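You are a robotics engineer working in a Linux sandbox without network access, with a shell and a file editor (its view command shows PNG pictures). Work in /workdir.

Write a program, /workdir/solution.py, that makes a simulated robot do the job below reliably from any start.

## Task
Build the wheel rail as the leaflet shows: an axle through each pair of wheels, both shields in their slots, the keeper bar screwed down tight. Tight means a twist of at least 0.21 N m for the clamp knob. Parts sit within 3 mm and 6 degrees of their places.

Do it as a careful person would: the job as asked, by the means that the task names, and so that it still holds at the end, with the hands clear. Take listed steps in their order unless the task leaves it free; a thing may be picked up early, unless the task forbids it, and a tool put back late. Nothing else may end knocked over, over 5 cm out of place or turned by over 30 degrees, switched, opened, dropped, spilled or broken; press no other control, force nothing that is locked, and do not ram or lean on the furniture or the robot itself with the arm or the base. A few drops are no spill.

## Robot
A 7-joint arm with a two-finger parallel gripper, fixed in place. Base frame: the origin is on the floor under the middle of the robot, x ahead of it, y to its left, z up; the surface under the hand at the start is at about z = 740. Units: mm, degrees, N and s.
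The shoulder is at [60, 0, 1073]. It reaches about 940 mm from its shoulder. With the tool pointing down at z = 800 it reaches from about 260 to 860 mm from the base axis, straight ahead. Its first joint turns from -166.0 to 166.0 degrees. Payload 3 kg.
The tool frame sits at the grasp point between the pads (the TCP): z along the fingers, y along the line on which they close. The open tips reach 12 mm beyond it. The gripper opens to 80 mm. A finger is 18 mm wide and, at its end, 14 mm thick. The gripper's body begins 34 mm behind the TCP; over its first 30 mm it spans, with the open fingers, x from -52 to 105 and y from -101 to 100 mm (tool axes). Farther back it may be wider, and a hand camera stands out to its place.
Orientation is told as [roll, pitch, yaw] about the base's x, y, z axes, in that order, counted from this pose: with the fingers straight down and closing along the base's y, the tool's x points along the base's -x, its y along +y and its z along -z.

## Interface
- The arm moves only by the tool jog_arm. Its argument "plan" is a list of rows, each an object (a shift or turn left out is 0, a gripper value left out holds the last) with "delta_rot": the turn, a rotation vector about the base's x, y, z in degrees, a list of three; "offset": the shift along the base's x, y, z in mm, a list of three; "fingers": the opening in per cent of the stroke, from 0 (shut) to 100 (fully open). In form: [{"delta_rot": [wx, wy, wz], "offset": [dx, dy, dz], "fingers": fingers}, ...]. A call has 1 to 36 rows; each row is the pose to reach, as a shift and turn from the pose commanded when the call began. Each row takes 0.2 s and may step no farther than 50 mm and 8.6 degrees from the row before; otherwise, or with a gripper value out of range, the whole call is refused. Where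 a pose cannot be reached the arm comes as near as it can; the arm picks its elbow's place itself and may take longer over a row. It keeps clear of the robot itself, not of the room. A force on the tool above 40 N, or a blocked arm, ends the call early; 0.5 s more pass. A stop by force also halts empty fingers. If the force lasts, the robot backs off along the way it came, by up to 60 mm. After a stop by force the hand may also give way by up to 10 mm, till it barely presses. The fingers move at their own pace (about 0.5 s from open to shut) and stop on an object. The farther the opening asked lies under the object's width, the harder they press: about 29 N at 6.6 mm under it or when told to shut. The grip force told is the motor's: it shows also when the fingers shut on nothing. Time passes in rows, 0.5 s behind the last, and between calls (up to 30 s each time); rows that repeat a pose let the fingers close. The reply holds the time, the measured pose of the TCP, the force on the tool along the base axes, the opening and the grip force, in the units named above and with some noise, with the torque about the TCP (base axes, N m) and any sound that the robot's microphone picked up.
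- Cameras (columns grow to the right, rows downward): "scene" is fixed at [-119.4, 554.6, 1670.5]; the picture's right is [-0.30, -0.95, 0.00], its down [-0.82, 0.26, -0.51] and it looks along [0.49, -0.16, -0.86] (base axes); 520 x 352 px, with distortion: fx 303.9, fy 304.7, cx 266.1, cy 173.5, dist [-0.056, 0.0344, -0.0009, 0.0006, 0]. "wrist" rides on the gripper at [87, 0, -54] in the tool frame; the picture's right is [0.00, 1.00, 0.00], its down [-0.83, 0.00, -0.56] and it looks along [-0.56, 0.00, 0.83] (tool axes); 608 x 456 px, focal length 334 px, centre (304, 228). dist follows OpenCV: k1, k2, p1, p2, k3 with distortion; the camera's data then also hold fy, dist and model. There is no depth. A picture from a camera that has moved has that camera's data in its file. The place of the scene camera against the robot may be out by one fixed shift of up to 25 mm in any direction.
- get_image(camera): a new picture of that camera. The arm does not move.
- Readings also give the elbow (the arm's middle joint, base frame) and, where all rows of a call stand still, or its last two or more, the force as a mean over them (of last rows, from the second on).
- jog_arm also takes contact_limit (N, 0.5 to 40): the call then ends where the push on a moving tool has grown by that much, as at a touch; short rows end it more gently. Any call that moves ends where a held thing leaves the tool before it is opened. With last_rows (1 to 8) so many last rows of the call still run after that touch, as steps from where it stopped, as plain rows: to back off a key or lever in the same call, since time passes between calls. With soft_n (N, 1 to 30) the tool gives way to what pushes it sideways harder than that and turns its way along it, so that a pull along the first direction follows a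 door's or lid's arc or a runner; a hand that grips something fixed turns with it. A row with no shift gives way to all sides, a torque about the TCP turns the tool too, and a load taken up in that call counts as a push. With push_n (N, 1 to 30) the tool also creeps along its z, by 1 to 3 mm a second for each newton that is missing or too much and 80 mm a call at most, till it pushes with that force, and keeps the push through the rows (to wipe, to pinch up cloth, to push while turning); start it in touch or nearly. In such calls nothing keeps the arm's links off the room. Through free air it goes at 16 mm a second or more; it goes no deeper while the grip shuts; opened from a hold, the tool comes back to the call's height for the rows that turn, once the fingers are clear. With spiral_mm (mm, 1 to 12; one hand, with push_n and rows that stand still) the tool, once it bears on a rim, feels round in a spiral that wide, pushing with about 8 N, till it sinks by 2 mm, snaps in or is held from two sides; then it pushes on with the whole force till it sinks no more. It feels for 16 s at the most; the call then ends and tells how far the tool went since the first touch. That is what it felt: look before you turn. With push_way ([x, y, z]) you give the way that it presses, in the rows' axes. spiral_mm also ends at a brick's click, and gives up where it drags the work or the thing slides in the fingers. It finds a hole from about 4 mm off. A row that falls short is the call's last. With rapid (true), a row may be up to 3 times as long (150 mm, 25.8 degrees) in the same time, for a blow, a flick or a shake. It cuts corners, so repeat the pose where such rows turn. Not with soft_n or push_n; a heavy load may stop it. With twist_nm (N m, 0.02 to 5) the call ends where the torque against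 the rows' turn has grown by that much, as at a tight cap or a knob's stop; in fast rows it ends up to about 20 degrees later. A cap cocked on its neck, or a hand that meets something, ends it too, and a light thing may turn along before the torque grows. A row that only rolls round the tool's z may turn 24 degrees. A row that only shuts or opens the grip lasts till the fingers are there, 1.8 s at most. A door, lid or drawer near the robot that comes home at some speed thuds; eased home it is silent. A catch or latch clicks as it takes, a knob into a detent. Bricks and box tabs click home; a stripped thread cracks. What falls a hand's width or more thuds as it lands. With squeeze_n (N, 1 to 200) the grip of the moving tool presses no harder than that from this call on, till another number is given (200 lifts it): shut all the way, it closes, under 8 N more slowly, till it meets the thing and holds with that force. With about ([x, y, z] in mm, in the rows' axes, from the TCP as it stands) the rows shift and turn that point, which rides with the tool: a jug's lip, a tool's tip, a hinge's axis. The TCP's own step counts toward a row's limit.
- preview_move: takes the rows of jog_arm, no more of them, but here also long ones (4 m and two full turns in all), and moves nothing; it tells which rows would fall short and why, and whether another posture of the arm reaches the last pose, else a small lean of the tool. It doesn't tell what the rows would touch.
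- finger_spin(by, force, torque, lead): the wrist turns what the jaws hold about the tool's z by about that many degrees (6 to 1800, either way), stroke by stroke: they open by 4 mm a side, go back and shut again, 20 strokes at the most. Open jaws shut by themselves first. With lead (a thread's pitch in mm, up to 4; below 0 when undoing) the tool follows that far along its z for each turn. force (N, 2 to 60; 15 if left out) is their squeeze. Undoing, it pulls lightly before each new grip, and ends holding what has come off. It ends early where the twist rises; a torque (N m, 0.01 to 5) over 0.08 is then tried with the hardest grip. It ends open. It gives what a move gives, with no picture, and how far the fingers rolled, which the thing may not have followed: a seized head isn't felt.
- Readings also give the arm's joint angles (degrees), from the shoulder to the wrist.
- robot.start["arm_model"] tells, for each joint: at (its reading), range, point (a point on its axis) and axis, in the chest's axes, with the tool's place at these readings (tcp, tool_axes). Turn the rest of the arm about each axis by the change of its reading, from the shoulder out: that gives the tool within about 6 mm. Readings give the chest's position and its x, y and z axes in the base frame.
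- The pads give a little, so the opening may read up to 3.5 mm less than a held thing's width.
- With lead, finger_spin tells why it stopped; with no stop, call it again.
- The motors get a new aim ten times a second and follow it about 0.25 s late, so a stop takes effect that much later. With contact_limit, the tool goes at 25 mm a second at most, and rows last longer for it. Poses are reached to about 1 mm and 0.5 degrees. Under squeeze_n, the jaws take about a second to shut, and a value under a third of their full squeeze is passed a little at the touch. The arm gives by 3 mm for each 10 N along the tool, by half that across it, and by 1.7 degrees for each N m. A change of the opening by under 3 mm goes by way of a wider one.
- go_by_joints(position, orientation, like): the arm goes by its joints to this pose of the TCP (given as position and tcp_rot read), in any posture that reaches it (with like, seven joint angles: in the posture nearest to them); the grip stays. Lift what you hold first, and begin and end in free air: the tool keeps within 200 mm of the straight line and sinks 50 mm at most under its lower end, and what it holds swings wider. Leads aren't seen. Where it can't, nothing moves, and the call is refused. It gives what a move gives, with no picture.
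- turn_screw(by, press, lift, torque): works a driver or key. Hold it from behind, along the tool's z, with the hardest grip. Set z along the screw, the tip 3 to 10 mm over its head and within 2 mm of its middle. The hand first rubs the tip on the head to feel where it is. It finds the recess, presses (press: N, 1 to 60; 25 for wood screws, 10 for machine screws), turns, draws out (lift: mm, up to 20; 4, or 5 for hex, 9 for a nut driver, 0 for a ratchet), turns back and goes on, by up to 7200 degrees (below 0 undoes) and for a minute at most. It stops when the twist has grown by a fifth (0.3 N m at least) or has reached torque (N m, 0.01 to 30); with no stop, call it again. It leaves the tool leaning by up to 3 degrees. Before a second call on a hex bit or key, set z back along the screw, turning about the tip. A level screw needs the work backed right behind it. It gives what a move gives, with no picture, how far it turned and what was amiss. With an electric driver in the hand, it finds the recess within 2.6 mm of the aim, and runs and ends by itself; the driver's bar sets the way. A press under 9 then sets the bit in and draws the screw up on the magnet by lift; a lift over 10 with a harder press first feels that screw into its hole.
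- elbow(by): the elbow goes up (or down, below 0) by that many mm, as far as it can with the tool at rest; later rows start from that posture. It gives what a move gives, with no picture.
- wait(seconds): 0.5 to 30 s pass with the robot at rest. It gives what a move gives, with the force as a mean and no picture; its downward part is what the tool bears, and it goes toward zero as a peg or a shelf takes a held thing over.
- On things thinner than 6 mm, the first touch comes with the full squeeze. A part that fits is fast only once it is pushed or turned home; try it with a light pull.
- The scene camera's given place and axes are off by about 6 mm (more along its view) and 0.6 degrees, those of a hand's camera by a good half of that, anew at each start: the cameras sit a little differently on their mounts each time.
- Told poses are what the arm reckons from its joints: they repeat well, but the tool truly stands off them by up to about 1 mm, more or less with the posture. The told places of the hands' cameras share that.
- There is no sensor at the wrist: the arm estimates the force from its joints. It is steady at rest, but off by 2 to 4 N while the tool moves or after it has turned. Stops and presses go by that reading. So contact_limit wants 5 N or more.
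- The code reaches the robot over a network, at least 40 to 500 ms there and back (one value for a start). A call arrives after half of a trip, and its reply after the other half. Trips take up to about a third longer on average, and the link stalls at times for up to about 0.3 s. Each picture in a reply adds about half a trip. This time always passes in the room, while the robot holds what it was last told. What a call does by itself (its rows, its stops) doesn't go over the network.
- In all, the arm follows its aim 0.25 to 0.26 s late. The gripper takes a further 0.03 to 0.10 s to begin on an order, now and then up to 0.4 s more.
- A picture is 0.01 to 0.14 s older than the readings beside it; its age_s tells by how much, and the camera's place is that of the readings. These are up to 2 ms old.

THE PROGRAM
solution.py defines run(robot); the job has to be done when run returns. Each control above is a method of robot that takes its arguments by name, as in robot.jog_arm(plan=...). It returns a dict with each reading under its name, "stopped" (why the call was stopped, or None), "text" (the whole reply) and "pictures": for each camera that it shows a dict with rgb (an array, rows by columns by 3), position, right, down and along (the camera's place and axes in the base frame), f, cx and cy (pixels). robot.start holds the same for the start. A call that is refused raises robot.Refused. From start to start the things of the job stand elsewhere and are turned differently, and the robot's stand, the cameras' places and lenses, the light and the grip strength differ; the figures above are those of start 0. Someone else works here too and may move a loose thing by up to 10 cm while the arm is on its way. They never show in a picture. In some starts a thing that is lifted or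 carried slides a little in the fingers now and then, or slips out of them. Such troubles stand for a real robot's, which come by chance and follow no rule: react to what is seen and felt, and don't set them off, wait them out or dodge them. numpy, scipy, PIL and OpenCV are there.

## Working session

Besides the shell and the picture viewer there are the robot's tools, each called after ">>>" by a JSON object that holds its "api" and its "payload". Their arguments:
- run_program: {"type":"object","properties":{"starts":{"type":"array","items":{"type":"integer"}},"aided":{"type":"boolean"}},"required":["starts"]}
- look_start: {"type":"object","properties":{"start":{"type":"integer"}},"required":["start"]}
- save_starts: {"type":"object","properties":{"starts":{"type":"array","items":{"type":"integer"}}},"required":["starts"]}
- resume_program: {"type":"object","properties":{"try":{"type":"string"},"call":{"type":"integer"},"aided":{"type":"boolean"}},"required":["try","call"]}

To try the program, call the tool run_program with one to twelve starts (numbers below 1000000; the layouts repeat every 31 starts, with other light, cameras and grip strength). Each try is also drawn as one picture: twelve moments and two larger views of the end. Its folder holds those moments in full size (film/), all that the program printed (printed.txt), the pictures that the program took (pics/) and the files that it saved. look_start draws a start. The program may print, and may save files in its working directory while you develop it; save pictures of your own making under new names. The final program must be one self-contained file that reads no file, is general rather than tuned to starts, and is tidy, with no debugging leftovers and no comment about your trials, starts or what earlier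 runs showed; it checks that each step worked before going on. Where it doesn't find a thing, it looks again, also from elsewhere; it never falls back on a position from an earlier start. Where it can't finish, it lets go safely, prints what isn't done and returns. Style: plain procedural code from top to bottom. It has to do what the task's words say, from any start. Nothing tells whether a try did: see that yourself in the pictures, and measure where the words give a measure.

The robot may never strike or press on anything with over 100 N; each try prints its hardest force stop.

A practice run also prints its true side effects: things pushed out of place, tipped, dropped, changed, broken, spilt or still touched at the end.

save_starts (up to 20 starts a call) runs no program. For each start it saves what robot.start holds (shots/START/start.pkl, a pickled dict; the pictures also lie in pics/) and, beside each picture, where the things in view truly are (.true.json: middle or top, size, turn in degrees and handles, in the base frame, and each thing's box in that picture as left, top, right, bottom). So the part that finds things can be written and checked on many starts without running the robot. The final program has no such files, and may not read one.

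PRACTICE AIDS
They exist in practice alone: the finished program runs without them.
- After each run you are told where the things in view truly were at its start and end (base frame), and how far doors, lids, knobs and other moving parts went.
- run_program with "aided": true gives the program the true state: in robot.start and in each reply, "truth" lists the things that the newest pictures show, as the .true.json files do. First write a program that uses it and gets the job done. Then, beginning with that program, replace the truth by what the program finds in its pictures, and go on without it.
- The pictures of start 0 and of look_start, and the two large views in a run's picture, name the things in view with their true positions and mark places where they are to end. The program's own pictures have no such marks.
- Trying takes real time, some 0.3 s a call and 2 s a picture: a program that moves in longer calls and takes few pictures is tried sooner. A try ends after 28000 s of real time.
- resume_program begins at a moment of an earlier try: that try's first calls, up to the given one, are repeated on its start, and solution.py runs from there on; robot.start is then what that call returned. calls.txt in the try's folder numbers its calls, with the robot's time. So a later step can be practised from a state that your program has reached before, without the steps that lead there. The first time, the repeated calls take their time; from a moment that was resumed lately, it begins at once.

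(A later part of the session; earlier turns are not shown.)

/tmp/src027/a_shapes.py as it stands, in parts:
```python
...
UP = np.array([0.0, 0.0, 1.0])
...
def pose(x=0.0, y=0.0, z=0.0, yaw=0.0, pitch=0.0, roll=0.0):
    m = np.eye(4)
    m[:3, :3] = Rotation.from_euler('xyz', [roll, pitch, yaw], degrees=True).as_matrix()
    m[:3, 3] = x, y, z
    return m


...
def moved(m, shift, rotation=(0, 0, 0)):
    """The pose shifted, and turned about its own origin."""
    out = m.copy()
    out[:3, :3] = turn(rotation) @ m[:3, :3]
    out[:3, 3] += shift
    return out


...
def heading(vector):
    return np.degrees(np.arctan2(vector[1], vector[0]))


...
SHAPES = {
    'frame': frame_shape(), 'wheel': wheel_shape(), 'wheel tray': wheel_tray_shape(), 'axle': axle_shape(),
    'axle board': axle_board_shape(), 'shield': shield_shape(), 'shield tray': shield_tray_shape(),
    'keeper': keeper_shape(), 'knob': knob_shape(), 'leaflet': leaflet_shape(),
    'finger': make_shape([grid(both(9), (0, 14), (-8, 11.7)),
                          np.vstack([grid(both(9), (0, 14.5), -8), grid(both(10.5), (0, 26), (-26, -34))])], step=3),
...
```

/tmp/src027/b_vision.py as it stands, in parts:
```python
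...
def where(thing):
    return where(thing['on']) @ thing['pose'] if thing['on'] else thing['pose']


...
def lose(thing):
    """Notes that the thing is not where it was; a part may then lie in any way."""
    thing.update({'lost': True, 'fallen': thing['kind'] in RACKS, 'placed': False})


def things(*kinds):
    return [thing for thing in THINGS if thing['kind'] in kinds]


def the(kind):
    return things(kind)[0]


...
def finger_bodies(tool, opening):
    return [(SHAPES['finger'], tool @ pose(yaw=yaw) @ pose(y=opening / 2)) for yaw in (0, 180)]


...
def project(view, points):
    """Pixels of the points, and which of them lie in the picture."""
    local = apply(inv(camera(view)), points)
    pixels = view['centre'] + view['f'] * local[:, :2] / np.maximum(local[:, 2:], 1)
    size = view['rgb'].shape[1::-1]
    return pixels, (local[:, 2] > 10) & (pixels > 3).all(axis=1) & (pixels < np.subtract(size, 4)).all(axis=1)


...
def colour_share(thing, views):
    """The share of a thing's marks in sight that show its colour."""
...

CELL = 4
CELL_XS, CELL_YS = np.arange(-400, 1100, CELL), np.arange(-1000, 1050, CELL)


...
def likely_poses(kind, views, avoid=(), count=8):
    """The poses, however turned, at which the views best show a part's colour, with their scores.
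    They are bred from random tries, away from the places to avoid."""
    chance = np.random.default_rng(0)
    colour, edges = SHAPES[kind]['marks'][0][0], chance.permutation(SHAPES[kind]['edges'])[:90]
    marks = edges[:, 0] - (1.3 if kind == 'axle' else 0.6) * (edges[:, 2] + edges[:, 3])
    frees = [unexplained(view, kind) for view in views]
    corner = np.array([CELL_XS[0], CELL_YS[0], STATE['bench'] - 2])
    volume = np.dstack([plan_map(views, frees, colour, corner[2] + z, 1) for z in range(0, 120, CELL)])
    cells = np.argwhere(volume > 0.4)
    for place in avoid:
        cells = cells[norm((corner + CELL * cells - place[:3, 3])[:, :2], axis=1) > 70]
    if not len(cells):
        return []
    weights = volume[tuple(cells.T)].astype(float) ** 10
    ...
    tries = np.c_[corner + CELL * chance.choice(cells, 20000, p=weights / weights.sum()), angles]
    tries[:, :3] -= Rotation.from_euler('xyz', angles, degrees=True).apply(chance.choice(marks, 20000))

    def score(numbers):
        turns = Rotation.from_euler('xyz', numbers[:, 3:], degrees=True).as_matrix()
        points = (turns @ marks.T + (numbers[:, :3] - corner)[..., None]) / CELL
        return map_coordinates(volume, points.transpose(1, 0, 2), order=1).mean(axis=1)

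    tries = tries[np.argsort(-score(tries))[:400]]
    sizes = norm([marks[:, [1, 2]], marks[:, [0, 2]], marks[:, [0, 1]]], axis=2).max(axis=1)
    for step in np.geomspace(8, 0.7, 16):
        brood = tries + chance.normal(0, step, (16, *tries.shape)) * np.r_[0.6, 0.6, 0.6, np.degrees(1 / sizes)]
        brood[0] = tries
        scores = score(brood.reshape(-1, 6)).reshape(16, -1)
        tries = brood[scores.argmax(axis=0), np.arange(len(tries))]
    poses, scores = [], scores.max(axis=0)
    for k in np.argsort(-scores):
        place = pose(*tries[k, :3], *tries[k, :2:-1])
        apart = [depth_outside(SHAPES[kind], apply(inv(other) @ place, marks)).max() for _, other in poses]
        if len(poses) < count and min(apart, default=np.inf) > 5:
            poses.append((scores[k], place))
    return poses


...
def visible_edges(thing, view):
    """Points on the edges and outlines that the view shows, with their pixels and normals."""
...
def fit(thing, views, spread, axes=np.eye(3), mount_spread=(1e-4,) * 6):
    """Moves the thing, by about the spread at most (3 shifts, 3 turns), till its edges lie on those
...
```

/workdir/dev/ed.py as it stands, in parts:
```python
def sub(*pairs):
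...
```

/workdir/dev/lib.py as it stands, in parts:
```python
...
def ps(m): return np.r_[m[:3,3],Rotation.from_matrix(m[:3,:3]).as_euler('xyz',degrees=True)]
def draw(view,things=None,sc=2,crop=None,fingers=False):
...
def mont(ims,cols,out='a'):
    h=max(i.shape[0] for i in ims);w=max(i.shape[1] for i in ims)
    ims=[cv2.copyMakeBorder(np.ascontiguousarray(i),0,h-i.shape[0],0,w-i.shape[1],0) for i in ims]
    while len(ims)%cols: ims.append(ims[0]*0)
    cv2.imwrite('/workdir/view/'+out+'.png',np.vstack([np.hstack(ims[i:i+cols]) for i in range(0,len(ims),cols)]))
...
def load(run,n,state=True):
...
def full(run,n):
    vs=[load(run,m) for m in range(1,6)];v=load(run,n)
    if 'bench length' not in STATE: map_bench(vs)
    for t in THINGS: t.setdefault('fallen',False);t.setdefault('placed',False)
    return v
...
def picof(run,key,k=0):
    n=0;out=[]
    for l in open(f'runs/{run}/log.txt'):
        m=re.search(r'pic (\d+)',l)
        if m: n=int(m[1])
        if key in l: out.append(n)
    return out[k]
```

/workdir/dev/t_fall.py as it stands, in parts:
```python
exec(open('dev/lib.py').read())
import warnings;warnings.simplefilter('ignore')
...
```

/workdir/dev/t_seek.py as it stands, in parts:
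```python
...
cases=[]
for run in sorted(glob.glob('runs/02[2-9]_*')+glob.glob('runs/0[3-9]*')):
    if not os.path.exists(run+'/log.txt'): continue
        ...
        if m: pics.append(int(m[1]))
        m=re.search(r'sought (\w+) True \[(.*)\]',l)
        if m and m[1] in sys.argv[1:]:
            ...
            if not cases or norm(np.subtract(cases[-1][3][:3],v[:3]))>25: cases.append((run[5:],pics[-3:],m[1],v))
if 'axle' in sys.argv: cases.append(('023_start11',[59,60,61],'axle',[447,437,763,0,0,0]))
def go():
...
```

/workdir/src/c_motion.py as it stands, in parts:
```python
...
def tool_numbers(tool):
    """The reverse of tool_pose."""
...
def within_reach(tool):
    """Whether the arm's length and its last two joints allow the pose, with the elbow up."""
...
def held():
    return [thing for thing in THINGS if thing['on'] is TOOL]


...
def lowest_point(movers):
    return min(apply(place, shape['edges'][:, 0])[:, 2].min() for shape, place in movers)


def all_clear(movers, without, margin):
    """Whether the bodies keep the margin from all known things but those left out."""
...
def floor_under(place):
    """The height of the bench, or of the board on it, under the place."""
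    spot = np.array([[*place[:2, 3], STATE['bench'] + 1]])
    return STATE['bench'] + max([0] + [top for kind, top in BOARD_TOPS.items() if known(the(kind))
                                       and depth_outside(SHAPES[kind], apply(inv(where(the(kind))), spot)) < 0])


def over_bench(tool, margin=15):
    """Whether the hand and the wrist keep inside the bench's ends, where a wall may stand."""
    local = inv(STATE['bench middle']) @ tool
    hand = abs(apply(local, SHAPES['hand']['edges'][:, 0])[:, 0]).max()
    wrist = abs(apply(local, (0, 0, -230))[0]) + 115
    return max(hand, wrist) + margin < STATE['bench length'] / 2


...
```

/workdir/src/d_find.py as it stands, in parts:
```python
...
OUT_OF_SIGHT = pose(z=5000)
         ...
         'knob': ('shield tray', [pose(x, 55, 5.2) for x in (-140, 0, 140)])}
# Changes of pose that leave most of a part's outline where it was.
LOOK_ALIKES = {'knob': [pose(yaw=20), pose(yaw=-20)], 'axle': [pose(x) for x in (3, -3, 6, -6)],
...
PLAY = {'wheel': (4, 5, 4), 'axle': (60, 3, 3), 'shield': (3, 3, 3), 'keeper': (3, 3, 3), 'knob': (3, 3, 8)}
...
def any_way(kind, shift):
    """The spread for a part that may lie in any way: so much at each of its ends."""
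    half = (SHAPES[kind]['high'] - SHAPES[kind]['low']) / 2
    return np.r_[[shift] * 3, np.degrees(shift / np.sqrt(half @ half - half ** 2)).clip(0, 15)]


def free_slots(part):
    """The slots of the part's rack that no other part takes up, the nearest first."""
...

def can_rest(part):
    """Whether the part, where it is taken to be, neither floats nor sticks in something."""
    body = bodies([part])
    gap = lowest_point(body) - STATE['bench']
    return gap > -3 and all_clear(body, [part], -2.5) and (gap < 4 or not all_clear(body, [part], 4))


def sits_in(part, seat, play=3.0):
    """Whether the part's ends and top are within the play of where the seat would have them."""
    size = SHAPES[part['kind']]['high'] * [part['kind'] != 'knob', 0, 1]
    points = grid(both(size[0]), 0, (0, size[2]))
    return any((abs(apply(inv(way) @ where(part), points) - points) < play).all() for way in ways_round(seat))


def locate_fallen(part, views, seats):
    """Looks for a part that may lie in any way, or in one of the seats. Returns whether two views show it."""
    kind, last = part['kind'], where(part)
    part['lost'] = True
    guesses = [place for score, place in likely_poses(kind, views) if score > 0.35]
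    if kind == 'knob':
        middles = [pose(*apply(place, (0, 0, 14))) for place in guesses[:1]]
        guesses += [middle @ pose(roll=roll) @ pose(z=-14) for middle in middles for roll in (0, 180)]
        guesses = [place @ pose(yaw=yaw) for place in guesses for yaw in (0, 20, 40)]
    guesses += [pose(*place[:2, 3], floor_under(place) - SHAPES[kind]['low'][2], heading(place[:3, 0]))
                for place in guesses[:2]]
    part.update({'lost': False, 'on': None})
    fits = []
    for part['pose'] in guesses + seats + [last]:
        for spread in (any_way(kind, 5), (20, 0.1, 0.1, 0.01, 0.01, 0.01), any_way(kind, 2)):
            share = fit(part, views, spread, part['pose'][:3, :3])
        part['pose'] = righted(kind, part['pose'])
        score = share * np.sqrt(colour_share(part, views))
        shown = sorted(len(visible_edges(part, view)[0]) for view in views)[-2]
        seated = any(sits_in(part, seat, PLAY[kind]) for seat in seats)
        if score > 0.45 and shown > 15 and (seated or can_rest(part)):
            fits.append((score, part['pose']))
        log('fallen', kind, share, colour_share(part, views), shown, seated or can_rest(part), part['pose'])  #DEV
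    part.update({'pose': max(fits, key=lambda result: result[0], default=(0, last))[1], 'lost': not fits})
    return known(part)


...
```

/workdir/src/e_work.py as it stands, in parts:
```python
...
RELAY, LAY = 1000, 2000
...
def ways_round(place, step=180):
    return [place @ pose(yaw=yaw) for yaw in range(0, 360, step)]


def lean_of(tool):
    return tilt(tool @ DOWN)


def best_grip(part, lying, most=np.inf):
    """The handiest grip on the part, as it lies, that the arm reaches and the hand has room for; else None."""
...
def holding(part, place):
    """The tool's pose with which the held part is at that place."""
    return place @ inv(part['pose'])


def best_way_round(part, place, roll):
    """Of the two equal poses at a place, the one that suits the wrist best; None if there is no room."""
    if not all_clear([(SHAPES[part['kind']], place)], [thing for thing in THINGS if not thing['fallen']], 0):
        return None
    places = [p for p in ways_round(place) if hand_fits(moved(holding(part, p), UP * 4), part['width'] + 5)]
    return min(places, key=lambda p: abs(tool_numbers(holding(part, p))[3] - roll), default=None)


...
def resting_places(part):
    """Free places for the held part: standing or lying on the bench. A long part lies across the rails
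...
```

```bash
cd /workdir && cp -r src /tmp/src030 && cat > dev/t_seek2.py <<'E'
exec(open('dev/lib.py').read())
import re
cases=[]
for run in sorted(glob.glob('runs/02[2-9]_*')+glob.glob('runs/0[3-9]*')):
    if not os.path.exists(run+'/log.txt'): continue
    pics=[]
    for l in open(run+'/log.txt'):
        m=re.search(r'pic (\d+)',l)
        if m: pics.append(int(m[1]))
        m=re.search(r'sought (\w+) True \[(.*)\]',l)
        if m:
            v=list(map(float,m[2].split()))
            if (not cases or norm(np.subtract(cases[-1][3][:3],v[:3]))>25) and v[0]<950: cases.append((run[5:],pics[-3:],m[1],v))
cases+=[('023_start11',[59,60,61],'axle',[447,437,763,0,0,0]),('030_start1',[73,74,75],'shield',[375,398,742,90,0,-45]),('030_start2',[71,72,73],'shield',[449,364,742,90,0,-40]),
('030_start7',[61,62,63],'axle',[597,328,744,0,0,19]),('030_start7',[53,54,55],'axle',[590,325,744,0,0,7]),('030_start12',[58,59,60],'axle',[830,358,744,0,0,-133]),('030_start15',[43,44,45],'axle',[687,361,744,0,0,-125])]
cases=[c for c in cases if c[2] in sys.argv[1:]]
log=lambda *a:0
out=[]
for k,(run,ns,kind,v) in enumerate(cases):
    try: vs=[load(run,n) for n in ns]; full(run,ns[-1])
    except Exception as e: continue
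    part=min([t for t in things(kind) if not t['placed']],key=lambda t:(not t['lost'] and not t['fallen'],norm(where(t)[:3,3]-v[:3])));lose(part);part['on']=None;part['pose']=OUT_OF_SIGHT
    t=time.time();ok=locate_fallen(part,vs,[]); d=norm(where(part)[:3,3]-v[:3])
    out.append(int(d) if ok else -1)
    if not ok or d>3: print(run,ns[-1],kind,sum(project(w,[v[:3]])[1][0] for w in vs),np.round(v).astype(int),ps(where(part)).round().astype(int) if ok else None)
print(out,round(time.time()-t,1))
E
(timeout 560 python dev/t_seek2.py axle knob > /tmp/a1 2>&1 &) ; timeout 560 python dev/t_seek2.py shield keeper wheel > /tmp/a2 2>&1; sleep 5; cat /tmp/a1 /tmp/a2
```

```text
023_start24 144 axle 3 [362 430 744   0   2 -38] None
024_start12 61 knob 3 [714 -44 752 -90  67 150] [704 -59 738   5  14 112]
024_start18 121 knob 3 [668  30 753  90  -6 -53] [ 657   20  765 -174  -10    6]
024_start18 130 knob 3 [698 -56 753  92  -6 -58] [685 -68 740 -19   9  15]
025_start47 74 knob 3 [ 701 -136  744    4   -5   17] [ 699 -138  741   -2   -1 -103]
026_start48 74 knob 3 [392 632 774   0  -2  32] [ 391  631  807 -179    0  -27]
026_start83 83 knob 3 [328 657 774   0   0  98] [ 328  657  807 -179   -1  -22]
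030_start1 63 axle 3 [ 730  296  766    0   -2 -132] None
030_start7 55 axle 3 [ 593  322  753    0  -18 -169] None
030_start8 45 axle 3 [580 351 749   0  -6  32] [576 349 748   0  -5  32]
023_start11 61 axle 3 [447 437 763   0   0   0] [ 448  440  766    0   29 -124]
030_start7 63 axle 3 [597 328 744   0   0  19] None
030_start7 55 axle 3 [590 325 744   0   0   7] None
030_start12 60 axle 1 [ 830  358  744    0    0 -133] None
[0, 0, 0, 0, 0, 0, -1, 0, 0, 0, 0, 22, 0, 0, 0, 0, 0, 18, 22, 0, 0, 0, 4, 0, 33, 33, 0, 0, -1, 1, 1, 0, 2, -1, 4, 0, 0, 4, -1, -1, -1, 2] 4.6
022_start10 115 wheel 3 [329 654 761  64   0 -14] [315 605 751 -89   0 -40]
022_start10 129 wheel 3 [236 529 751 -89   0  90] [315 605 751 -88   0 107]
022_start10 139 wheel 3 [329 656 749  88   0  34] [313 601 751  88   0 153]
024_start2 29 shield 3 [425 360 755  61   0 -40] None
026_start49 55 shield 3 [486 582 783   0   4 150] [502 576 777   0   3 -27]
026_start53 51 wheel 3 [111 698 750 -89   0 -93] None
026_start83 22 wheel 3 [-93 709 748 -89   0 -92] None
029_start34 15 shield 3 [594 192 769  89   0  45] [ 595  193  765   81    0 -135]
030_start1 75 shield 3 [375 398 742  90   0 -45] None
030_start2 73 shield 3 [449 364 742  90   0 -40] None
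[0, 1, 0, 0, 0, 1, 51, 109, 57, 0, 0, 0, 0, 0, 0, 1, 0, 1, 0, 0, 0, 1, 0, 0, 0, 1, 0, 0, 1, 0, 0, -1, 1, 18, 2, 0, -1, 0, 0, -1, 0, 0, 0, 0, 3, 0, 0, 0, 0, 0, 0, 0, 0, 1, 0, 0, 0, 0, 0, 0, 0, 0, -1, -1] 4.3
```

```bash
cd /workdir && cat dev/ed.py; cat > /tmp/e.py <<'E'
exec(open('dev/ed.py').read())
sub('''    marks = edges[:, 0] - (1.3 if kind == 'axle' else 0.6) * (edges[:, 2] + edges[:, 3])
''','''    marks, halo = (edges[:, 0] + out * (edges[:, 2] + edges[:, 3]) for out in (-1.3 if kind == 'axle' else -0.6, 4))
''',
('''    def score(numbers):''','''    tries = tries[np.argsort(-score(tries))[:400]]
'''),'''    def score(numbers, points):
        turns = Rotation.from_euler('xyz', numbers[:, 3:], degrees=True).as_matrix()
        points = (turns @ points.T + (numbers[:, :3] - corner)[..., None]) / CELL
        return map_coordinates(volume, points.transpose(1, 0, 2), order=1).mean(axis=1)

    def contrast(numbers):
        return score(numbers, marks) - HALO * score(numbers, halo)

    tries = tries[np.argsort(-contrast(tries))[:400]]
''',
"scores = score(brood.reshape(-1, 6))","scores = contrast(brood.reshape(-1, 6))",
'''    poses, scores = [], scores.max(axis=0)
    for k in np.argsort(-scores):''','''    poses = []
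    for k in np.argsort(-scores.max(axis=0)):''',
"poses.append((scores[k], place))","poses.append((score(tries[[k]], marks)[0], place))",
"CELL = 4\n","CELL = 4\nHALO = 0.6\n",
('''    guesses += [pose(*place[:2, 3], floor_under(place) - SHAPES''','''            share = fit(part, views, spread, part['pose'][:3, :3])
'''),'''    starts = [(place, any_way(kind, 5)) for place in guesses + seats + [last]]
    starts += [(place, any_way(kind, 2)) for place in guesses[:2]]
    starts += [(laid_down(kind, place, lie), any_way(kind, 2)) for place, lie in product(guesses[:2], LIES[:2])]
    part.update({'lost': False, 'on': None})
    fits = []
    for part['pose'], first in starts:
        for spread in (first, (20, 0.1, 0.1, 0.01, 0.01, 0.01), 0.4 * first):
            share = fit(part, views, spread, part['pose'][:3, :3])
''',
'''def can_rest(part):''','''def laid_down(kind, place, lie):
    """The pose of a part that lies in that way on what is under the place."""
    height = floor_under(place) - lowest_point([(SHAPES[kind], lie)])
    return pose(*place[:2, 3], height, heading(place[:3, 0])) @ lie


def can_rest(part):''',
"# Changes of pose that leave","LIES = pose(), pose(roll=90), pose(pitch=90)\n# Changes of pose that leave")
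E
python /tmp/e.py; sed -n '/def likely_poses/,/return poses/p' src/b_vision.py | sed -n 18,34p; sed -n '/^def locate_fallen/,/return known/p' src/d_find.py | sed -n 8,22p
```

```text
def sub(*pairs):
    import glob
    for a,b in zip(pairs[::2],pairs[1::2]):
        key=a[0] if isinstance(a,tuple) else a
        hits=[f for f in sorted(glob.glob('/workdir/src/*.py')) for _ in range(open(f).read().count(key))]
        if len(hits)!=1: print('!! SKIPPED',len(hits),key[:70]);continue
        s=open(hits[0]).read()
        if isinstance(a,tuple):
            i=s.index(a[0]);j=s.index(a[1],i+1) if a[1] else len(s);s=s[:i]+b+s[j:]
        else: s=s.replace(a,b)
        open(hits[0],'w').write(s)
    tries[:, :3] -= Rotation.from_euler('xyz', angles, degrees=True).apply(chance.choice(marks, 20000))

    def score(numbers, points):
        turns = Rotation.from_euler('xyz', numbers[:, 3:], degrees=True).as_matrix()
        points = (turns @ points.T + (numbers[:, :3] - corner)[..., None]) / CELL
        return map_coordinates(volume, points.transpose(1, 0, 2), order=1).mean(axis=1)

    def contrast(numbers):
        return score(numbers, marks) - HALO * score(numbers, halo)

    tries = tries[np.argsort(-contrast(tries))[:400]]
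    tries = tries[np.argsort(-score(tries))[:400]]
    sizes = norm([marks[:, [1, 2]], marks[:, [0, 2]], marks[:, [0, 1]]], axis=2).max(axis=1)
    for step in np.geomspace(8, 0.7, 16):
        brood = tries + chance.normal(0, step, (16, *tries.shape)) * np.r_[0.6, 0.6, 0.6, np.degrees(1 / sizes)]
        brood[0] = tries
        scores = contrast(brood.reshape(-1, 6)).reshape(16, -1)
        guesses += [middle @ pose(roll=roll) @ pose(z=-14) for middle in middles for roll in (0, 180)]
        guesses = [place @ pose(yaw=yaw) for place in guesses for yaw in (0, 20, 40)]
    starts = [(place, any_way(kind, 5)) for place in guesses + seats + [last]]
    starts += [(place, any_way(kind, 2)) for place in guesses[:2]]
    starts += [(laid_down(kind, place, lie), any_way(kind, 2)) for place, lie in product(guesses[:2], LIES[:2])]
    part.update({'lost': False, 'on': None})
    fits = []
    for part['pose'], first in starts:
        for spread in (first, (20, 0.1, 0.1, 0.01, 0.01, 0.01), 0.4 * first):
            share = fit(part, views, spread, part['pose'][:3, :3])
            share = fit(part, views, spread, part['pose'][:3, :3])
        part['pose'] = righted(kind, part['pose'])
        score = share * np.sqrt(colour_share(part, views))
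        shown = sorted(len(visible_edges(part, view)[0]) for view in views)[-2]
        seated = any(sits_in(part, seat, PLAY[kind]) for seat in seats)
```

```bash
cd /workdir && cat > /tmp/e.py <<'E'
exec(open('dev/ed.py').read())
sub('''    tries = tries[np.argsort(-score(tries))[:400]]
''','',
'''            share = fit(part, views, spread, part['pose'][:3, :3])
            share = fit(part, views, spread, part['pose'][:3, :3])
''','''            share = fit(part, views, spread, part['pose'][:3, :3])
''',
'''[(laid_down(kind, place, lie), any_way(kind, 2)) for place, lie in product(guesses[:2], LIES[:2])]''',
'''[laid_down(kind, place, lie) for place, lie in product(guesses[:2], LIES[:2])]''',
('def laid_down(','def can_rest'),'''def laid_down(kind, place, lie):
    """The pose of a part that lies in that way on what is under the place, and its spread."""
    height, up = floor_under(place) - lowest_point([(SHAPES[kind], lie)]), abs(lie[2, :3])
    spread = any_way(kind, 2.5 if kind == 'axle' else 8) * np.r_[1 - up, up].clip(0.05)
    return pose(*place[:2, 3], height, heading(place[:3, 0])) @ lie, spread


''')
E
python /tmp/e.py; (timeout 560 python dev/t_seek2.py axle knob > /tmp/a1 2>&1 &) ; timeout 560 python dev/t_seek2.py shield keeper wheel > /tmp/a2 2>&1; sleep 5; cat /tmp/a1 /tmp/a2
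```

```text
023_start11 81 axle 3 [ 447  420  753    0    9 -132] [ 432  438  753    0   10 -130]
023_start24 144 axle 3 [362 430 744   0   2 -38] None
024_start12 61 knob 3 [714 -44 752 -90  67 150] None
024_start18 121 knob 3 [668  30 753  90  -6 -53] [ 657   20  765 -174  -10    5]
024_start18 130 knob 3 [698 -56 753  92  -6 -58] [684 -65 738  -7  12  19]
025_start47 74 knob 3 [ 701 -136  744    4   -5   17] [ 699 -138  741   -2   -1 -103]
026_start48 74 knob 3 [392 632 774   0  -2  32] [ 391  631  807 -179    0  -27]
026_start83 83 knob 3 [328 657 774   0   0  98] [ 328  657  807 -179   -1  -22]
030_start1 63 axle 3 [ 730  296  766    0   -2 -132] None
030_start7 55 axle 3 [ 593  322  753    0  -18 -169] [589 327 744   0   0   5]
030_start8 45 axle 3 [580 351 749   0  -6  32] [ 581  346  744    0    0 -151]
023_start11 61 axle 3 [447 437 763   0   0   0] [ 448  440  766    0   29 -124]
030_start12 60 axle 1 [ 830  358  744    0    0 -133] None
[0, 23, 0, 0, 0, 0, -1, 0, 0, 0, 0, -1, 0, 0, 0, 0, 0, 19, 22, 0, 0, 0, 4, 0, 33, 33, 0, 0, -1, 2, 1, 0, 2, 11, 7, 0, 0, 3, 1, 2, -1, 2] 6.6
024_start12 38 keeper 3 [ 469  449  757 -103    1  131] None
024_start14 15 shield 3 [566 491 747 -87   0 132] [566 492 742  90   0 -48]
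024_start2 29 shield 3 [425 360 755  61   0 -40] [425 358 742 -90   0 -40]
026_start49 55 shield 3 [486 582 783   0   4 150] None
026_start53 38 wheel 3 [ 330  720  771   89    0 -122] [ 331  719  768   72    0 -176]
029_start34 15 shield 3 [594 192 769  89   0  45] [ 594  193  765   83    0 -135]
030_start12 102 shield 3 [444 376 751 -73  -1 -46] [444 377 745 -87   1 134]
030_start8 135 shield 3 [416 467 781  31   8 129] None
[0, 0, 0, 0, 0, 0, 0, 0, 0, 0, 0, 0, 0, 0, 0, 0, 0, 2, 0, 1, 0, 1, 0, 0, 0, 0, 0, -1, 5, 0, 1, 12, 0, -1, 3, 0, 0, 0, 0, 1, 0, 0, 1, 2, 3, 0, 0, 0, 5, 0, 0, 0, 0, 0, 0, 0, 2, 0, 0, -1, 0, 0, 1, 0] 6.2
```

```bash
cd /workdir && cat > /tmp/v.py <<'E'
exec(open('dev/lib.py').read())
for run,n,kind in (('024_start12',38,'keeper'),('026_start49',55,'shield'),('030_start8',135,'shield')):
  for HALO in (0,0.3,0.6):
    vs=[load(run,m) for m in (n-2,n-1,n)]; full(run,n)
    part=[t for t in things(kind) if t['lost'] or t['fallen']][0];lose(part);part['on']=None;part['pose']=OUT_OF_SIGHT
    L=[]
    log=lambda *a:L.append(a)
    g=likely_poses(kind,vs)
    locate_fallen(part,vs,[])
    b=max(L,key=lambda a:a[2]*a[3]**.5)
    print(run,HALO,[(round(float(s),2),ps(p).round().astype(int).tolist()) for s,p in g[:2]],'->',round(b[2],2),round(b[3],2),b[5],ps(b[6]).round())
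E
python /tmp/v.py
```

```text
024_start12 0 [(0.62, [471, 446, 756, -102, -2, 131]), (0.6, [469, 448, 749, 87, 0, -50])] -> 0.74 0.98 True [469. 449. 757. 102.  -1. -49.]
024_start12 0.3 [(0.6, [472, 445, 748, -94, 0, 131]), (0.57, [466, 451, 759, 103, -2, -50])] -> 0.77 0.99 False [ 469.  448.  755. -102.    0.  131.]
024_start12 0.6 [(0.6, [469, 448, 749, 93, 0, -49]), (0.56, [470, 446, 758, 98, 4, -49])] -> 0.73 0.98 False [469. 448. 756. 103.  -0. -49.]
026_start49 0 [(0.81, [501, 581, 763, -21, 0, 150]), (0.81, [496, 582, 769, 160, -1, 150])] -> 0.66 1.0 False [496. 582. 782.  10.  -5. -30.]
026_start49 0.3 [(0.79, [510, 575, 759, -158, 0, -29]), (0.78, [509, 584, 760, -166, 0, -28])] -> 0.52 1.0 False [508. 578. 741.  90.  -0. -27.]
026_start49 0.6 [(0.77, [487, 595, 761, 166, 0, 152]), (0.76, [481, 600, 760, 164, 0, 151])] -> 0.54 1.0 False [498. 583. 770.  -4.  -2. 152.]
030_start8 0 [(0.82, [419, 473, 773, -177, 5, 128]), (0.82, [422, 469, 768, -175, 3, 129])] -> 0.83 1.0 True [416. 467. 781.  31.   8. 129.]
030_start8 0.3 [(0.82, [421, 473, 763, -176, 0, 128]), (0.81, [427, 464, 762, -174, 0, 129])] -> 0.82 1.0 True [416. 467. 781.  31.   8. 129.]
030_start8 0.6 [(0.81, [422, 470, 762, 170, 0, -51]), (0.8, [417, 478, 761, -173, 0, 128])] -> 0.43 0.86 False [418. 477. 762. -15.  -1. -51.]
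```

```bash
cd /workdir && cat > /tmp/e.py <<'E'
exec(open('dev/ed.py').read())
sub("CELL = 4\nHALO = 0.6\n","CELL = 4\n","HALO * score","0.35 * score",
('''        score = share * np.sqrt(colour_share(part, views))
        shown''',"        log('fallen'"),'''        seated = any(sits_in(part, seat, PLAY[kind]) for seat in seats)
        score = share * np.sqrt(colour_share(part, views)) * (1 if seated or can_rest(part) else 0.63)
        shown = sorted(len(visible_edges(part, view)[0]) for view in views)[-2]
        if score > 0.45 and shown > 15:
            fits.append((score, part['pose']))
''')
E
python /tmp/e.py; (timeout 560 python dev/t_seek2.py axle knob > /tmp/a1 2>&1 &) ; timeout 560 python dev/t_seek2.py shield keeper wheel > /tmp/a2 2>&1; sleep 5; cat /tmp/a1 /tmp/a2
```

```text
024_start12 61 knob 3 [714 -44 752 -90  67 150] [710 -68 742 -49  -3  19]
024_start18 121 knob 3 [668  30 753  90  -6 -53] [646  28 751  76  -8  62]
024_start18 130 knob 3 [698 -56 753  92  -6 -58] [675 -69 760 122   3 115]
025_start47 74 knob 3 [ 701 -136  744    4   -5   17] [ 699 -138  741    0    2   18]
026_start83 83 knob 3 [328 657 774   0   0  98] [ 328  657  807 -179   -1  -22]
030_start1 63 axle 3 [ 730  296  766    0   -2 -132] None
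030_start7 55 axle 3 [ 593  322  753    0  -18 -169] [589 326 744   0  -3   6]
030_start8 45 axle 3 [580 351 749   0  -6  32] [ 581  346  744    0    0 -151]
023_start11 61 axle 3 [447 437 763   0   0   0] [ 448  440  766    0   29 -124]
030_start12 60 axle 1 [ 830  358  744    0    0 -133] None
[0, 0, 0, 0, 0, 0, 0, 0, 0, 0, 0, 25, 0, 0, 0, 0, 0, 22, 27, 0, 0, 0, 4, 0, 0, 33, 0, 0, -1, 1, 1, 0, 2, 11, 7, 0, 0, 4, 1, 1, -1, 2] 6.3
022_start10 115 wheel 3 [329 654 761  64   0 -14] [315 605 751 -90   0 -46]
024_start14 15 shield 3 [566 491 747 -87   0 132] [566 492 742  90   0 -48]
024_start2 29 shield 3 [425 360 755  61   0 -40] [425 359 742 -90   0 -40]
026_start49 55 shield 3 [486 582 783   0   4 150] [503 575 779   1   2 152]
029_start34 15 shield 3 [594 192 769  89   0  45] None
030_start12 102 shield 3 [444 376 751 -73  -1 -46] [444 376 747  80   1 134]
030_start8 135 shield 3 [416 467 781  31   8 129] None
[0, 1, 0, 0, 0, 1, 51, 0, 0, 0, 0, 0, 0, 0, 0, 0, 0, 2, 0, 0, 0, 0, 0, 0, 0, 1, 0, 0, 5, 1, 0, 13, 1, 19, 2, 0, 0, 0, 0, 1, 0, 0, 0, 2, -1, 0, 0, 0, 3, 0, 0, 0, 0, 0, 0, 0, 2, 0, 0, -1, 0, 0, 1, 0] 6.5
```

```bash
cd /workdir && sed -n 637,651p runs/030_start15/log.txt | cut -c1-170; cat > /tmp/v.py <<'E'
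exec(open('dev/lib.py').read())
ims=[]
for n in (93,94,95):
    v=load('030_start15',n)
    ims.append(draw(v,[],1))
mont(ims,3)
E
python /tmp/v.py
```

```text
561     . 7  [410.0 434.5 900.1] [0.40 -0.32 0.36] [0.13 -0.00 0.03] [-0.4, 4.2, -1.3] 0.01 79.90 0.10 [36, 29, 16, 102, -5, 75, 8] 
561   pic 93
561     . fits [0.70 0.55 0.57 0.51 0.49 0.49 0.47 0.49 0.41]
561 measure shield 0.70 0.99 [0.16 -0.80 3.40 5.46 0.09 -0.07]
567     . 16  [359.7 384.3 881.8] [0.43 0.18 -0.20] [-0.31 -0.03 -0.10] [-2.1, 0.2, -0.8] -0.08 17.90 0.10 [48, 10, -7, 144, -78, -3, -15] 
567   pic 94
567     . fits [0.96 0.53 0.53 0.50 0.50 0.50 0.48 0.50 0.48]
567 measure shield 0.96 0.98 [-0.13 0.45 -3.48 -5.40 -0.05 0.07]
570     . 4  [359.9 385.5 812.7] [-0.35 0.11 0.14] [0.02 -0.11 -0.24] [-2.2, 0.1, 0.8] 0.00 17.90 0.10 [45, 23, -4, 132, -111, -3, 18] 
572     . 6 {'contact_limit': 9} [365.6 391.3 792.6] [-0.54 -0.26 0.32] [0.10 -0.18 -0.14] [1.6, -0.6, -2.8] -0.05 17.90 0.10 [41, 27, 1, 129, -117, -1, 23] 
578     . 2 {'squeeze_n': 200} [364.2 389.6 792.9] [-1.94 -1.96 0.62] [-0.13 0.31 0.16] [-2.0, -2.8, 0.0] -0.16 8.40 28.90 [41, 27, 0, 129, -116, -1, 22] 
578 gripped shield 8.40 [0.20 -0.39 0.51] [497.0 52.0 792.3 84.2 -2.22 -22.7] True
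580     . 2  [363.9 389.3 792.8] [-1.66 -1.67 0.33] [-0.16 0.29 0.01] [1.9, 0.5, -2.1] -0.09 17.30 0.00 [42, 27, 0, 129, -115, -2, 22] 
580 TROUBLE the fingers did not get the shield [363.9 389.3 792.8 -157.6 0.20 -43.7] 17.30
580   pic 95
```

View /workdir/view/a.png

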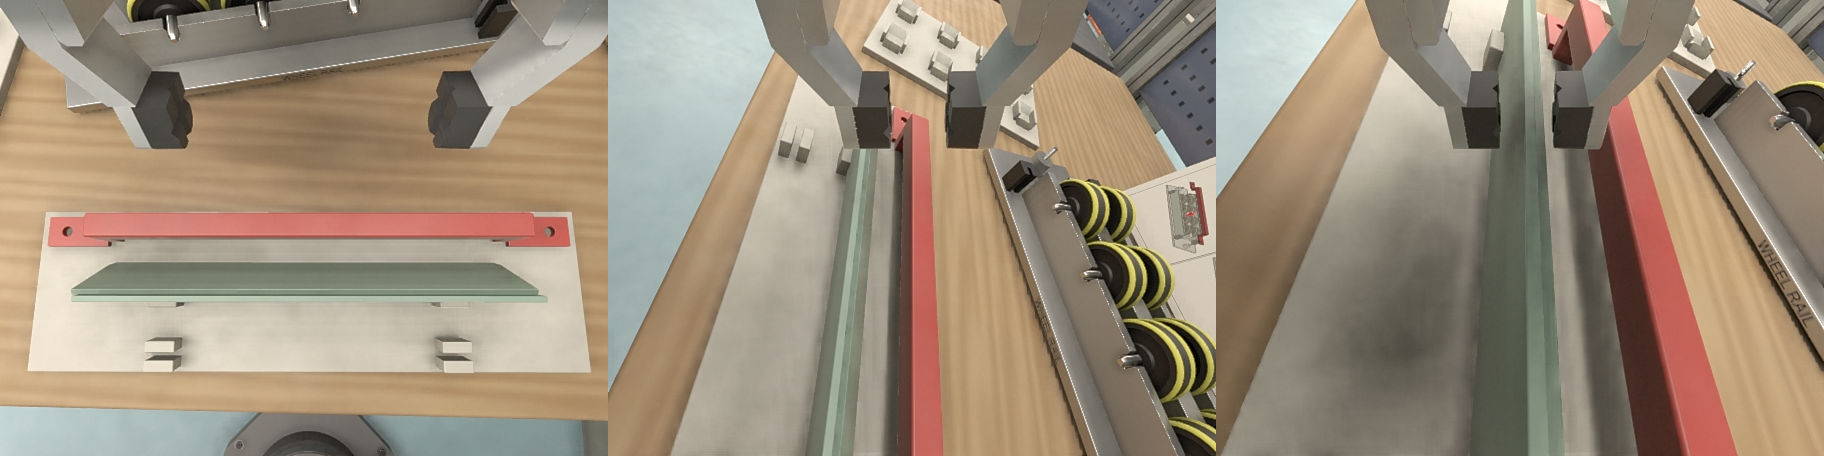

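```bash
cd /workdir && sed -n 1009,1023p runs/030_start7/log.txt | cut -c1-170; sed -n 732,748p runs/030_start12/log.txt | cut -c1-190; cat > /tmp/v.py <<'E'
exec(open('dev/lib.py').read())
n=picof('030_start7','no place to set')+1
v=full('030_start7',n); part=held()[0]
print(ps(part['pose']),ps(where(part)),part['width'])
rack=the('shield tray')
for slot in free_slots(part):
    for p in ways_round(where(rack)@slot):
        t=moved(holding(part,p),UP*4); hand=finger_bodies(t,27)+[(SHAPES['hand'],t)]
        print(tool_numbers(t),within_reach(t),over_bench(t),lowest_point(hand),all_clear(hand,[part],.3))
k=0
for p in resting_places(part):
    q=best_way_round(part,p,0);k+=1
    if k<4 or k%40==0: print(ps(p),q is not None and bool(best_grip(part,q,LAY)), [round(lean_of(holding(part,w))) for w in ways_round(p)])
print(k)
mont([draw(v,[part],1)],1)
E
python /tmp/v.py
```

```text
1019     . 3  [659.6 331.6 950.0] [0.02 -0.47 0.00] [-0.09 0.04 -0.08] [-0.9, -0.7, 0.3] 0.13 79.90 0.00 [70, 47, -45, 84, -1, 68, 14] 
1020 straightened [70.7, 47.8, -45.9, 84.0, -1.8, 68.3, 14.8] [64.8, 44.1, -37.2, 83.8, -9.5, 68.8, 19.1]
1024     . 15  [712.6 286.0 902.7] [-0.06 0.42 -0.09] [0.25 0.18 0.09] [-1.7, 0.8, -1.0] 0.12 79.90 0.00 [41, 43, -16, 81, -16, 61, -71] 
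1024   pic 146
1024 measure keeper 0.81 1.00 [0.60 0.05 -0.18 -0.33 0.05 0.10]
1028     . 15  [711.1 275.7 882.3] [-0.36 0.47 0.30] [-0.01 0.02 -0.22] [-1.3, -2.2, 1.8] 0.35 35.40 0.10 [58, 53, -38, 80, -7, 62, 16] 
1028   pic 147
1028 measure keeper 0.85 1.00 [0.14 -0.03 -0.01 0.14 -0.01 0.09]
1030     . 4  [711.2 274.8 793.9] [-0.43 -0.42 -0.26] [-0.11 -0.11 -0.23] [-0.3, -2.1, 1.5] 0.27 35.40 0.10 [55, 62, -35, 77, -6, 56, 19] 
1032     . 6 {'contact_limit': 9} [715.7 262.8 776.6] [-0.14 0.25 -0.07] [-0.11 -0.11 -0.23] [-0.7, 0.8, -0.1] -0.06 35.40 0.00 [54, 63, -34, 77, -6, 54, 19] 
1034     . 2 {'squeeze_n': 200} [715.6 262.5 776.4] [-0.24 -0.05 -0.27] [-0.14 -0.01 0.27] [-1.1, -0.6, -1.6] -0.02 22.40 44.10 [54, 63, -34, 78, -6, 54, 19] 
1034 gripped keeper 22.40 [-0.06 -0.27 0.12] [706.4 21.8 776.7 -3.00 -37.3 2.24] False
1036     . 4  [715.9 263.0 796.6] [0.13 0.46 0.01] [0.03 -0.07 0.19] [-0.9, 0.0, -3.1] -0.24 22.40 43.70 [55, 61, -35, 79, -6, 55, 18] 
1036 TROUBLE there is no place to set the keeper down [715.9 263.0 796.6 -142.6 -0.20 -161.0] 22.40
1036   pic 148
612     . 11  [748.7 152.2 922.3] [0.65 -0.34 0.02] [0.07 -0.07 0.03] [4.7, 2.4, -0.9] 0.15 79.80 0.10 [12, 42, -4, 76, 16, 71, 45] 
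612   pic 112
612     . fits [0.79 0.50 0.48 0.50 0.44 0.49 0.48 0.50 0.53]
612 measure shield 0.79 1.00 [-0.20 -0.11 0.08 0.09 -0.04 -0.13]
616     . 16  [725.3 230.2 881.6] [-0.12 -0.04 -0.40] [-0.04 -0.01 -0.08] [0.9, 0.4, 1.4] -0.10 32.00 0.00 [38, 37, -16, 99, -43, 37, 13] 
616   pic 113
616     . fits [0.78 0.50 0.49 0.50 0.46 0.48 0.49 0.50 0.53]
616 measure shield 0.78 1.00 [-0.04 0.24 0.04 0.07 0.03 0.07]
619     . 4  [725.3 230.4 792.8] [-0.10 0.15 -0.06] [0.04 -0.18 -0.15] [3.0, -0.3, 0.7] -0.09 32.00 0.00 [38, 48, -17, 96, -46, 32, 19] 
621     . 6 {'contact_limit': 9} [735.8 221.3 775.5] [0.53 0.24 0.03] [0.04 -0.18 -0.15] [-1.6, 0.6, -0.2] 0.08 32.00 0.00 [37, 51, -17, 93, -45, 30, 19] 
622     . 2 {'squeeze_n': 200} [737.5 222.5 785.8] [2.23 1.44 10.3] [-0.63 -1.33 0.04] [-1.6, -2.8, 18.8] 0.14 7.80 40.80 [38, 50, -18, 93, -46, 31, 20] 
622 TROUBLE a move fell short (out of reach) [737.5 222.5 785.8 -140.8 0.50 -133.0] 7.80
622   pic 114
624     . 2  [740.9 220.3 795.5] [3.40 -2.20 9.70] [-1.02 -1.24 0.08] [-1.6, 1.9, -0.9] -0.09 14.00 0.00 [39, 49, -19, 94, -47, 31, 21] ["out of reach, approached as far as the arm can: row 
624 TROUBLE a move fell short (out of reach) [740.9 220.3 795.5 -139.2 0.60 -132.9] 14.00
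624   pic 115
628     . 15  [722.4 142.5 894.8] [-5.23 1.42 -20.3] [-0.24 0.18 0.12] [-1.8, 1.7, 1.6] -0.07 80.10 0.00 [4, 57, 6, 53, 8, 98, -13] 
[ -0.06 -18.03  29.54 141.     0.   180.  ] [726.42 232.5  784.09 -76.4    0.2   19.  ] 22.4
[ 463.11   61.65  782.63 -113.32  -15.44  -35.81] False True 748.9318813506217 True
[471.47  61.19 782.63  67.13  15.15  35.94] True True 748.9319373370616 False
[ 725.15  231.58  769.22   90.     -0.   -161.13] False [129, 51]
[705.75 288.35 769.22  90.     0.    18.87] False [129, 51]
[ 744.08  238.05  769.22   90.     -0.   -161.13] False [129, 51]
18
```

View /workdir/view/a.png

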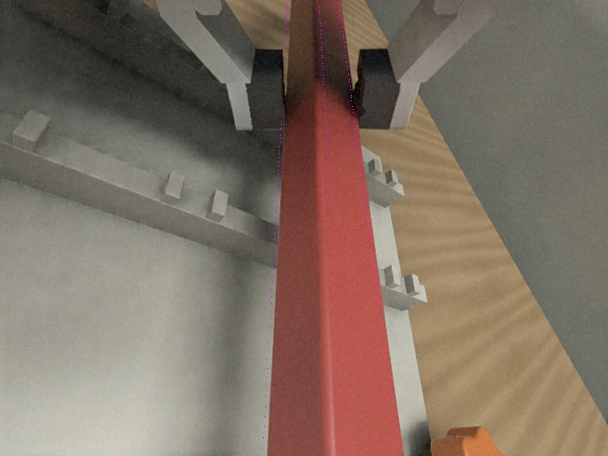

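```bash
cd /workdir && sed -n '742p;745p;748p' runs/030_start12/log.txt | cut -c130-520; grep -n "jammed" -B3 -A3 runs/029_*/log.txt | cut -c1-200 | head -16
```

```text
, -18, 93, -46, 31, 20] 
1, 21] ["out of reach, approached as far as the arm can: row 1 (row 1: the arm can't take that pose from this posture; short by 0.0 mm and 3.0 degrees)"]
3] 
131-462     . 4  [574.3 211.3 793.9] [-0.23 0.29 0.05] [0.13 0.03 -0.11] [0.1, 0.9, 2.2] 0.05 32.30 0.10 [74, 41, -46, 128, -33, 17, 24] 
132-464     . 6 {'contact_limit': 9} [583.7 201.4 776.9] [-0.58 0.06 0.24] [0.13 0.03 -0.11] [0.4, -0.1, -0.9] -0.05 32.30 0.10 [72, 45, -45, 126, -32, 14, 24] 
133-465     . 2 {'squeeze_n': 200} [583.8 202.1 781.8] [-0.48 0.76 5.14] [-0.29 -0.54 -0.21] [-3.3, -0.6, 13.0] -0.09 10.10 34.90 [73, 44, -46, 127, -33, 15, 25] 
134:465     . jammed 10.10
135-468     . 12  [584.0 201.6 808.2] [-0.14 0.03 -2.00] [0.29 0.26 -0.04] [1.0, -0.3, -1.1] -0.19 3.10 34.40 [73, 40, -47, 128, -33, 17, 22] 
136-468 gripped shield 3.10 [-0.37 -0.20 0.47] [561.6 21.0 776.7 24.2 -35.2 -15.8] False
137-470     . 4  [584.1 201.8 828.4] [0.00 0.22 -1.20] [0.13 0.11 -0.03] [0.4, -1.0, -1.1] -0.15 3.10 35.70 [75, 36, -48, 129, -34, 19, 21] 
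```

```bash
cd /workdir && sed -n '1077,1167p' runs/030_start8/log.txt | grep -v "    \. [0-9]" | cut -c1-130; cat > /tmp/v.py <<'E'
exec(open('dev/lib.py').read())
ims=[]
for n in (151,153,154,156,157,159):
    v=load('030_start8',n)
    ims.append(draw(v,things('shield'),.75))
mont(ims,3)
E
python /tmp/v.py
```

```text
879 sought shield True [392.6 458.7 772.4 -0.12 3.95 137.4]
886   pic 151
886     . fits [0.87 0.66 0.64 0.63 0.60 0.64 0.60 0.62 0.57]
886 measure shield 0.87 0.71 [0.01 0.00 0.03 -0.01 0.17 -0.01]
890   pic 152
890     . fits [0.84 0.71 0.63 0.61 0.59 0.61 0.59 0.62 0.57]
890 measure shield 0.84 0.76 [0.00 0.03 -0.02 0.10 0.00 -0.00]
896 gripped shield 3.30 [-0.26 -0.04 -0.75] [566.7 54.2 792.3 83.2 -4.09 0.46] True
900   pic 153
900 measure frame 0.91 1.00 [-0.47 -0.20 -0.00 -0.00 -0.00 -0.00]
904 rim 7.04
906 entry [0.57 0.40 -28.8 -0.30 0.06 0.04]
914 lowered 1.80 27.24
922 lowered 1.20 27.24
930 lowered 2 26.94
938 lowered 3 27.04
938 TROUBLE the shield does not go into its slots [493.0 530.7 829.6 180.0 0.10 -56.6] 3.30
938   pic 154
941   pic 155
941 measure shield tray 0.98 1.00 [-0.35 0.65 -0.00 -0.00 -0.00 -0.07]
945 rim -0.26
947 entry [0.28 0.59 -18.4 0.00 -0.00 0.28]
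949 lowered 0 9.34
950 entry [-0.45 0.66 -18.0 0.10 -0.30 -0.22]
953 lowered 0 -0.16
958   pic 156
958 measure shield tray 0.91 1.00 [0.91 0.14 -0.00 -0.00 -0.00 0.05]
958     . fits [0.76 0.53 0.52 0.53 0.50 0.51 0.48 0.47 0.65]
958 measure shield 0.76 1.00 [-0.63 0.10 0.01 -0.00 -0.00 0.06]
963   pic 157
963 measure shield tray 0.83 1.00 [-0.02 0.10 0.00 -0.00 -0.00 0.01]
963     . fits [0.83 0.53 0.57 0.58 0.56 0.55 0.55 0.55 0.53]
963 measure shield 0.83 1.00 [-0.39 -0.07 -0.01 -0.00 0.00 -0.00]
968 gripped shield 3.30 [-0.06 -0.02 -0.30] [408.6 55.2 788.1 78.5 -0.00 0.00] True
972   pic 158
972 measure frame 0.89 1.00 [-0.47 -0.07 -0.00 -0.00 -0.00 0.01]
976 rim 7.00
978 entry [0.38 0.36 -29.1 0.30 -0.24 -0.25]
986 lowered 1.80 27.20
994 lowered 1.20 27.10
1002 lowered 2 26.80
1010 lowered 3 26.60
1010 TROUBLE the shield does not go into its slots [492.4 531.0 829.6 -179.8 0.00 -56.3] 3.30
1010   pic 159
```

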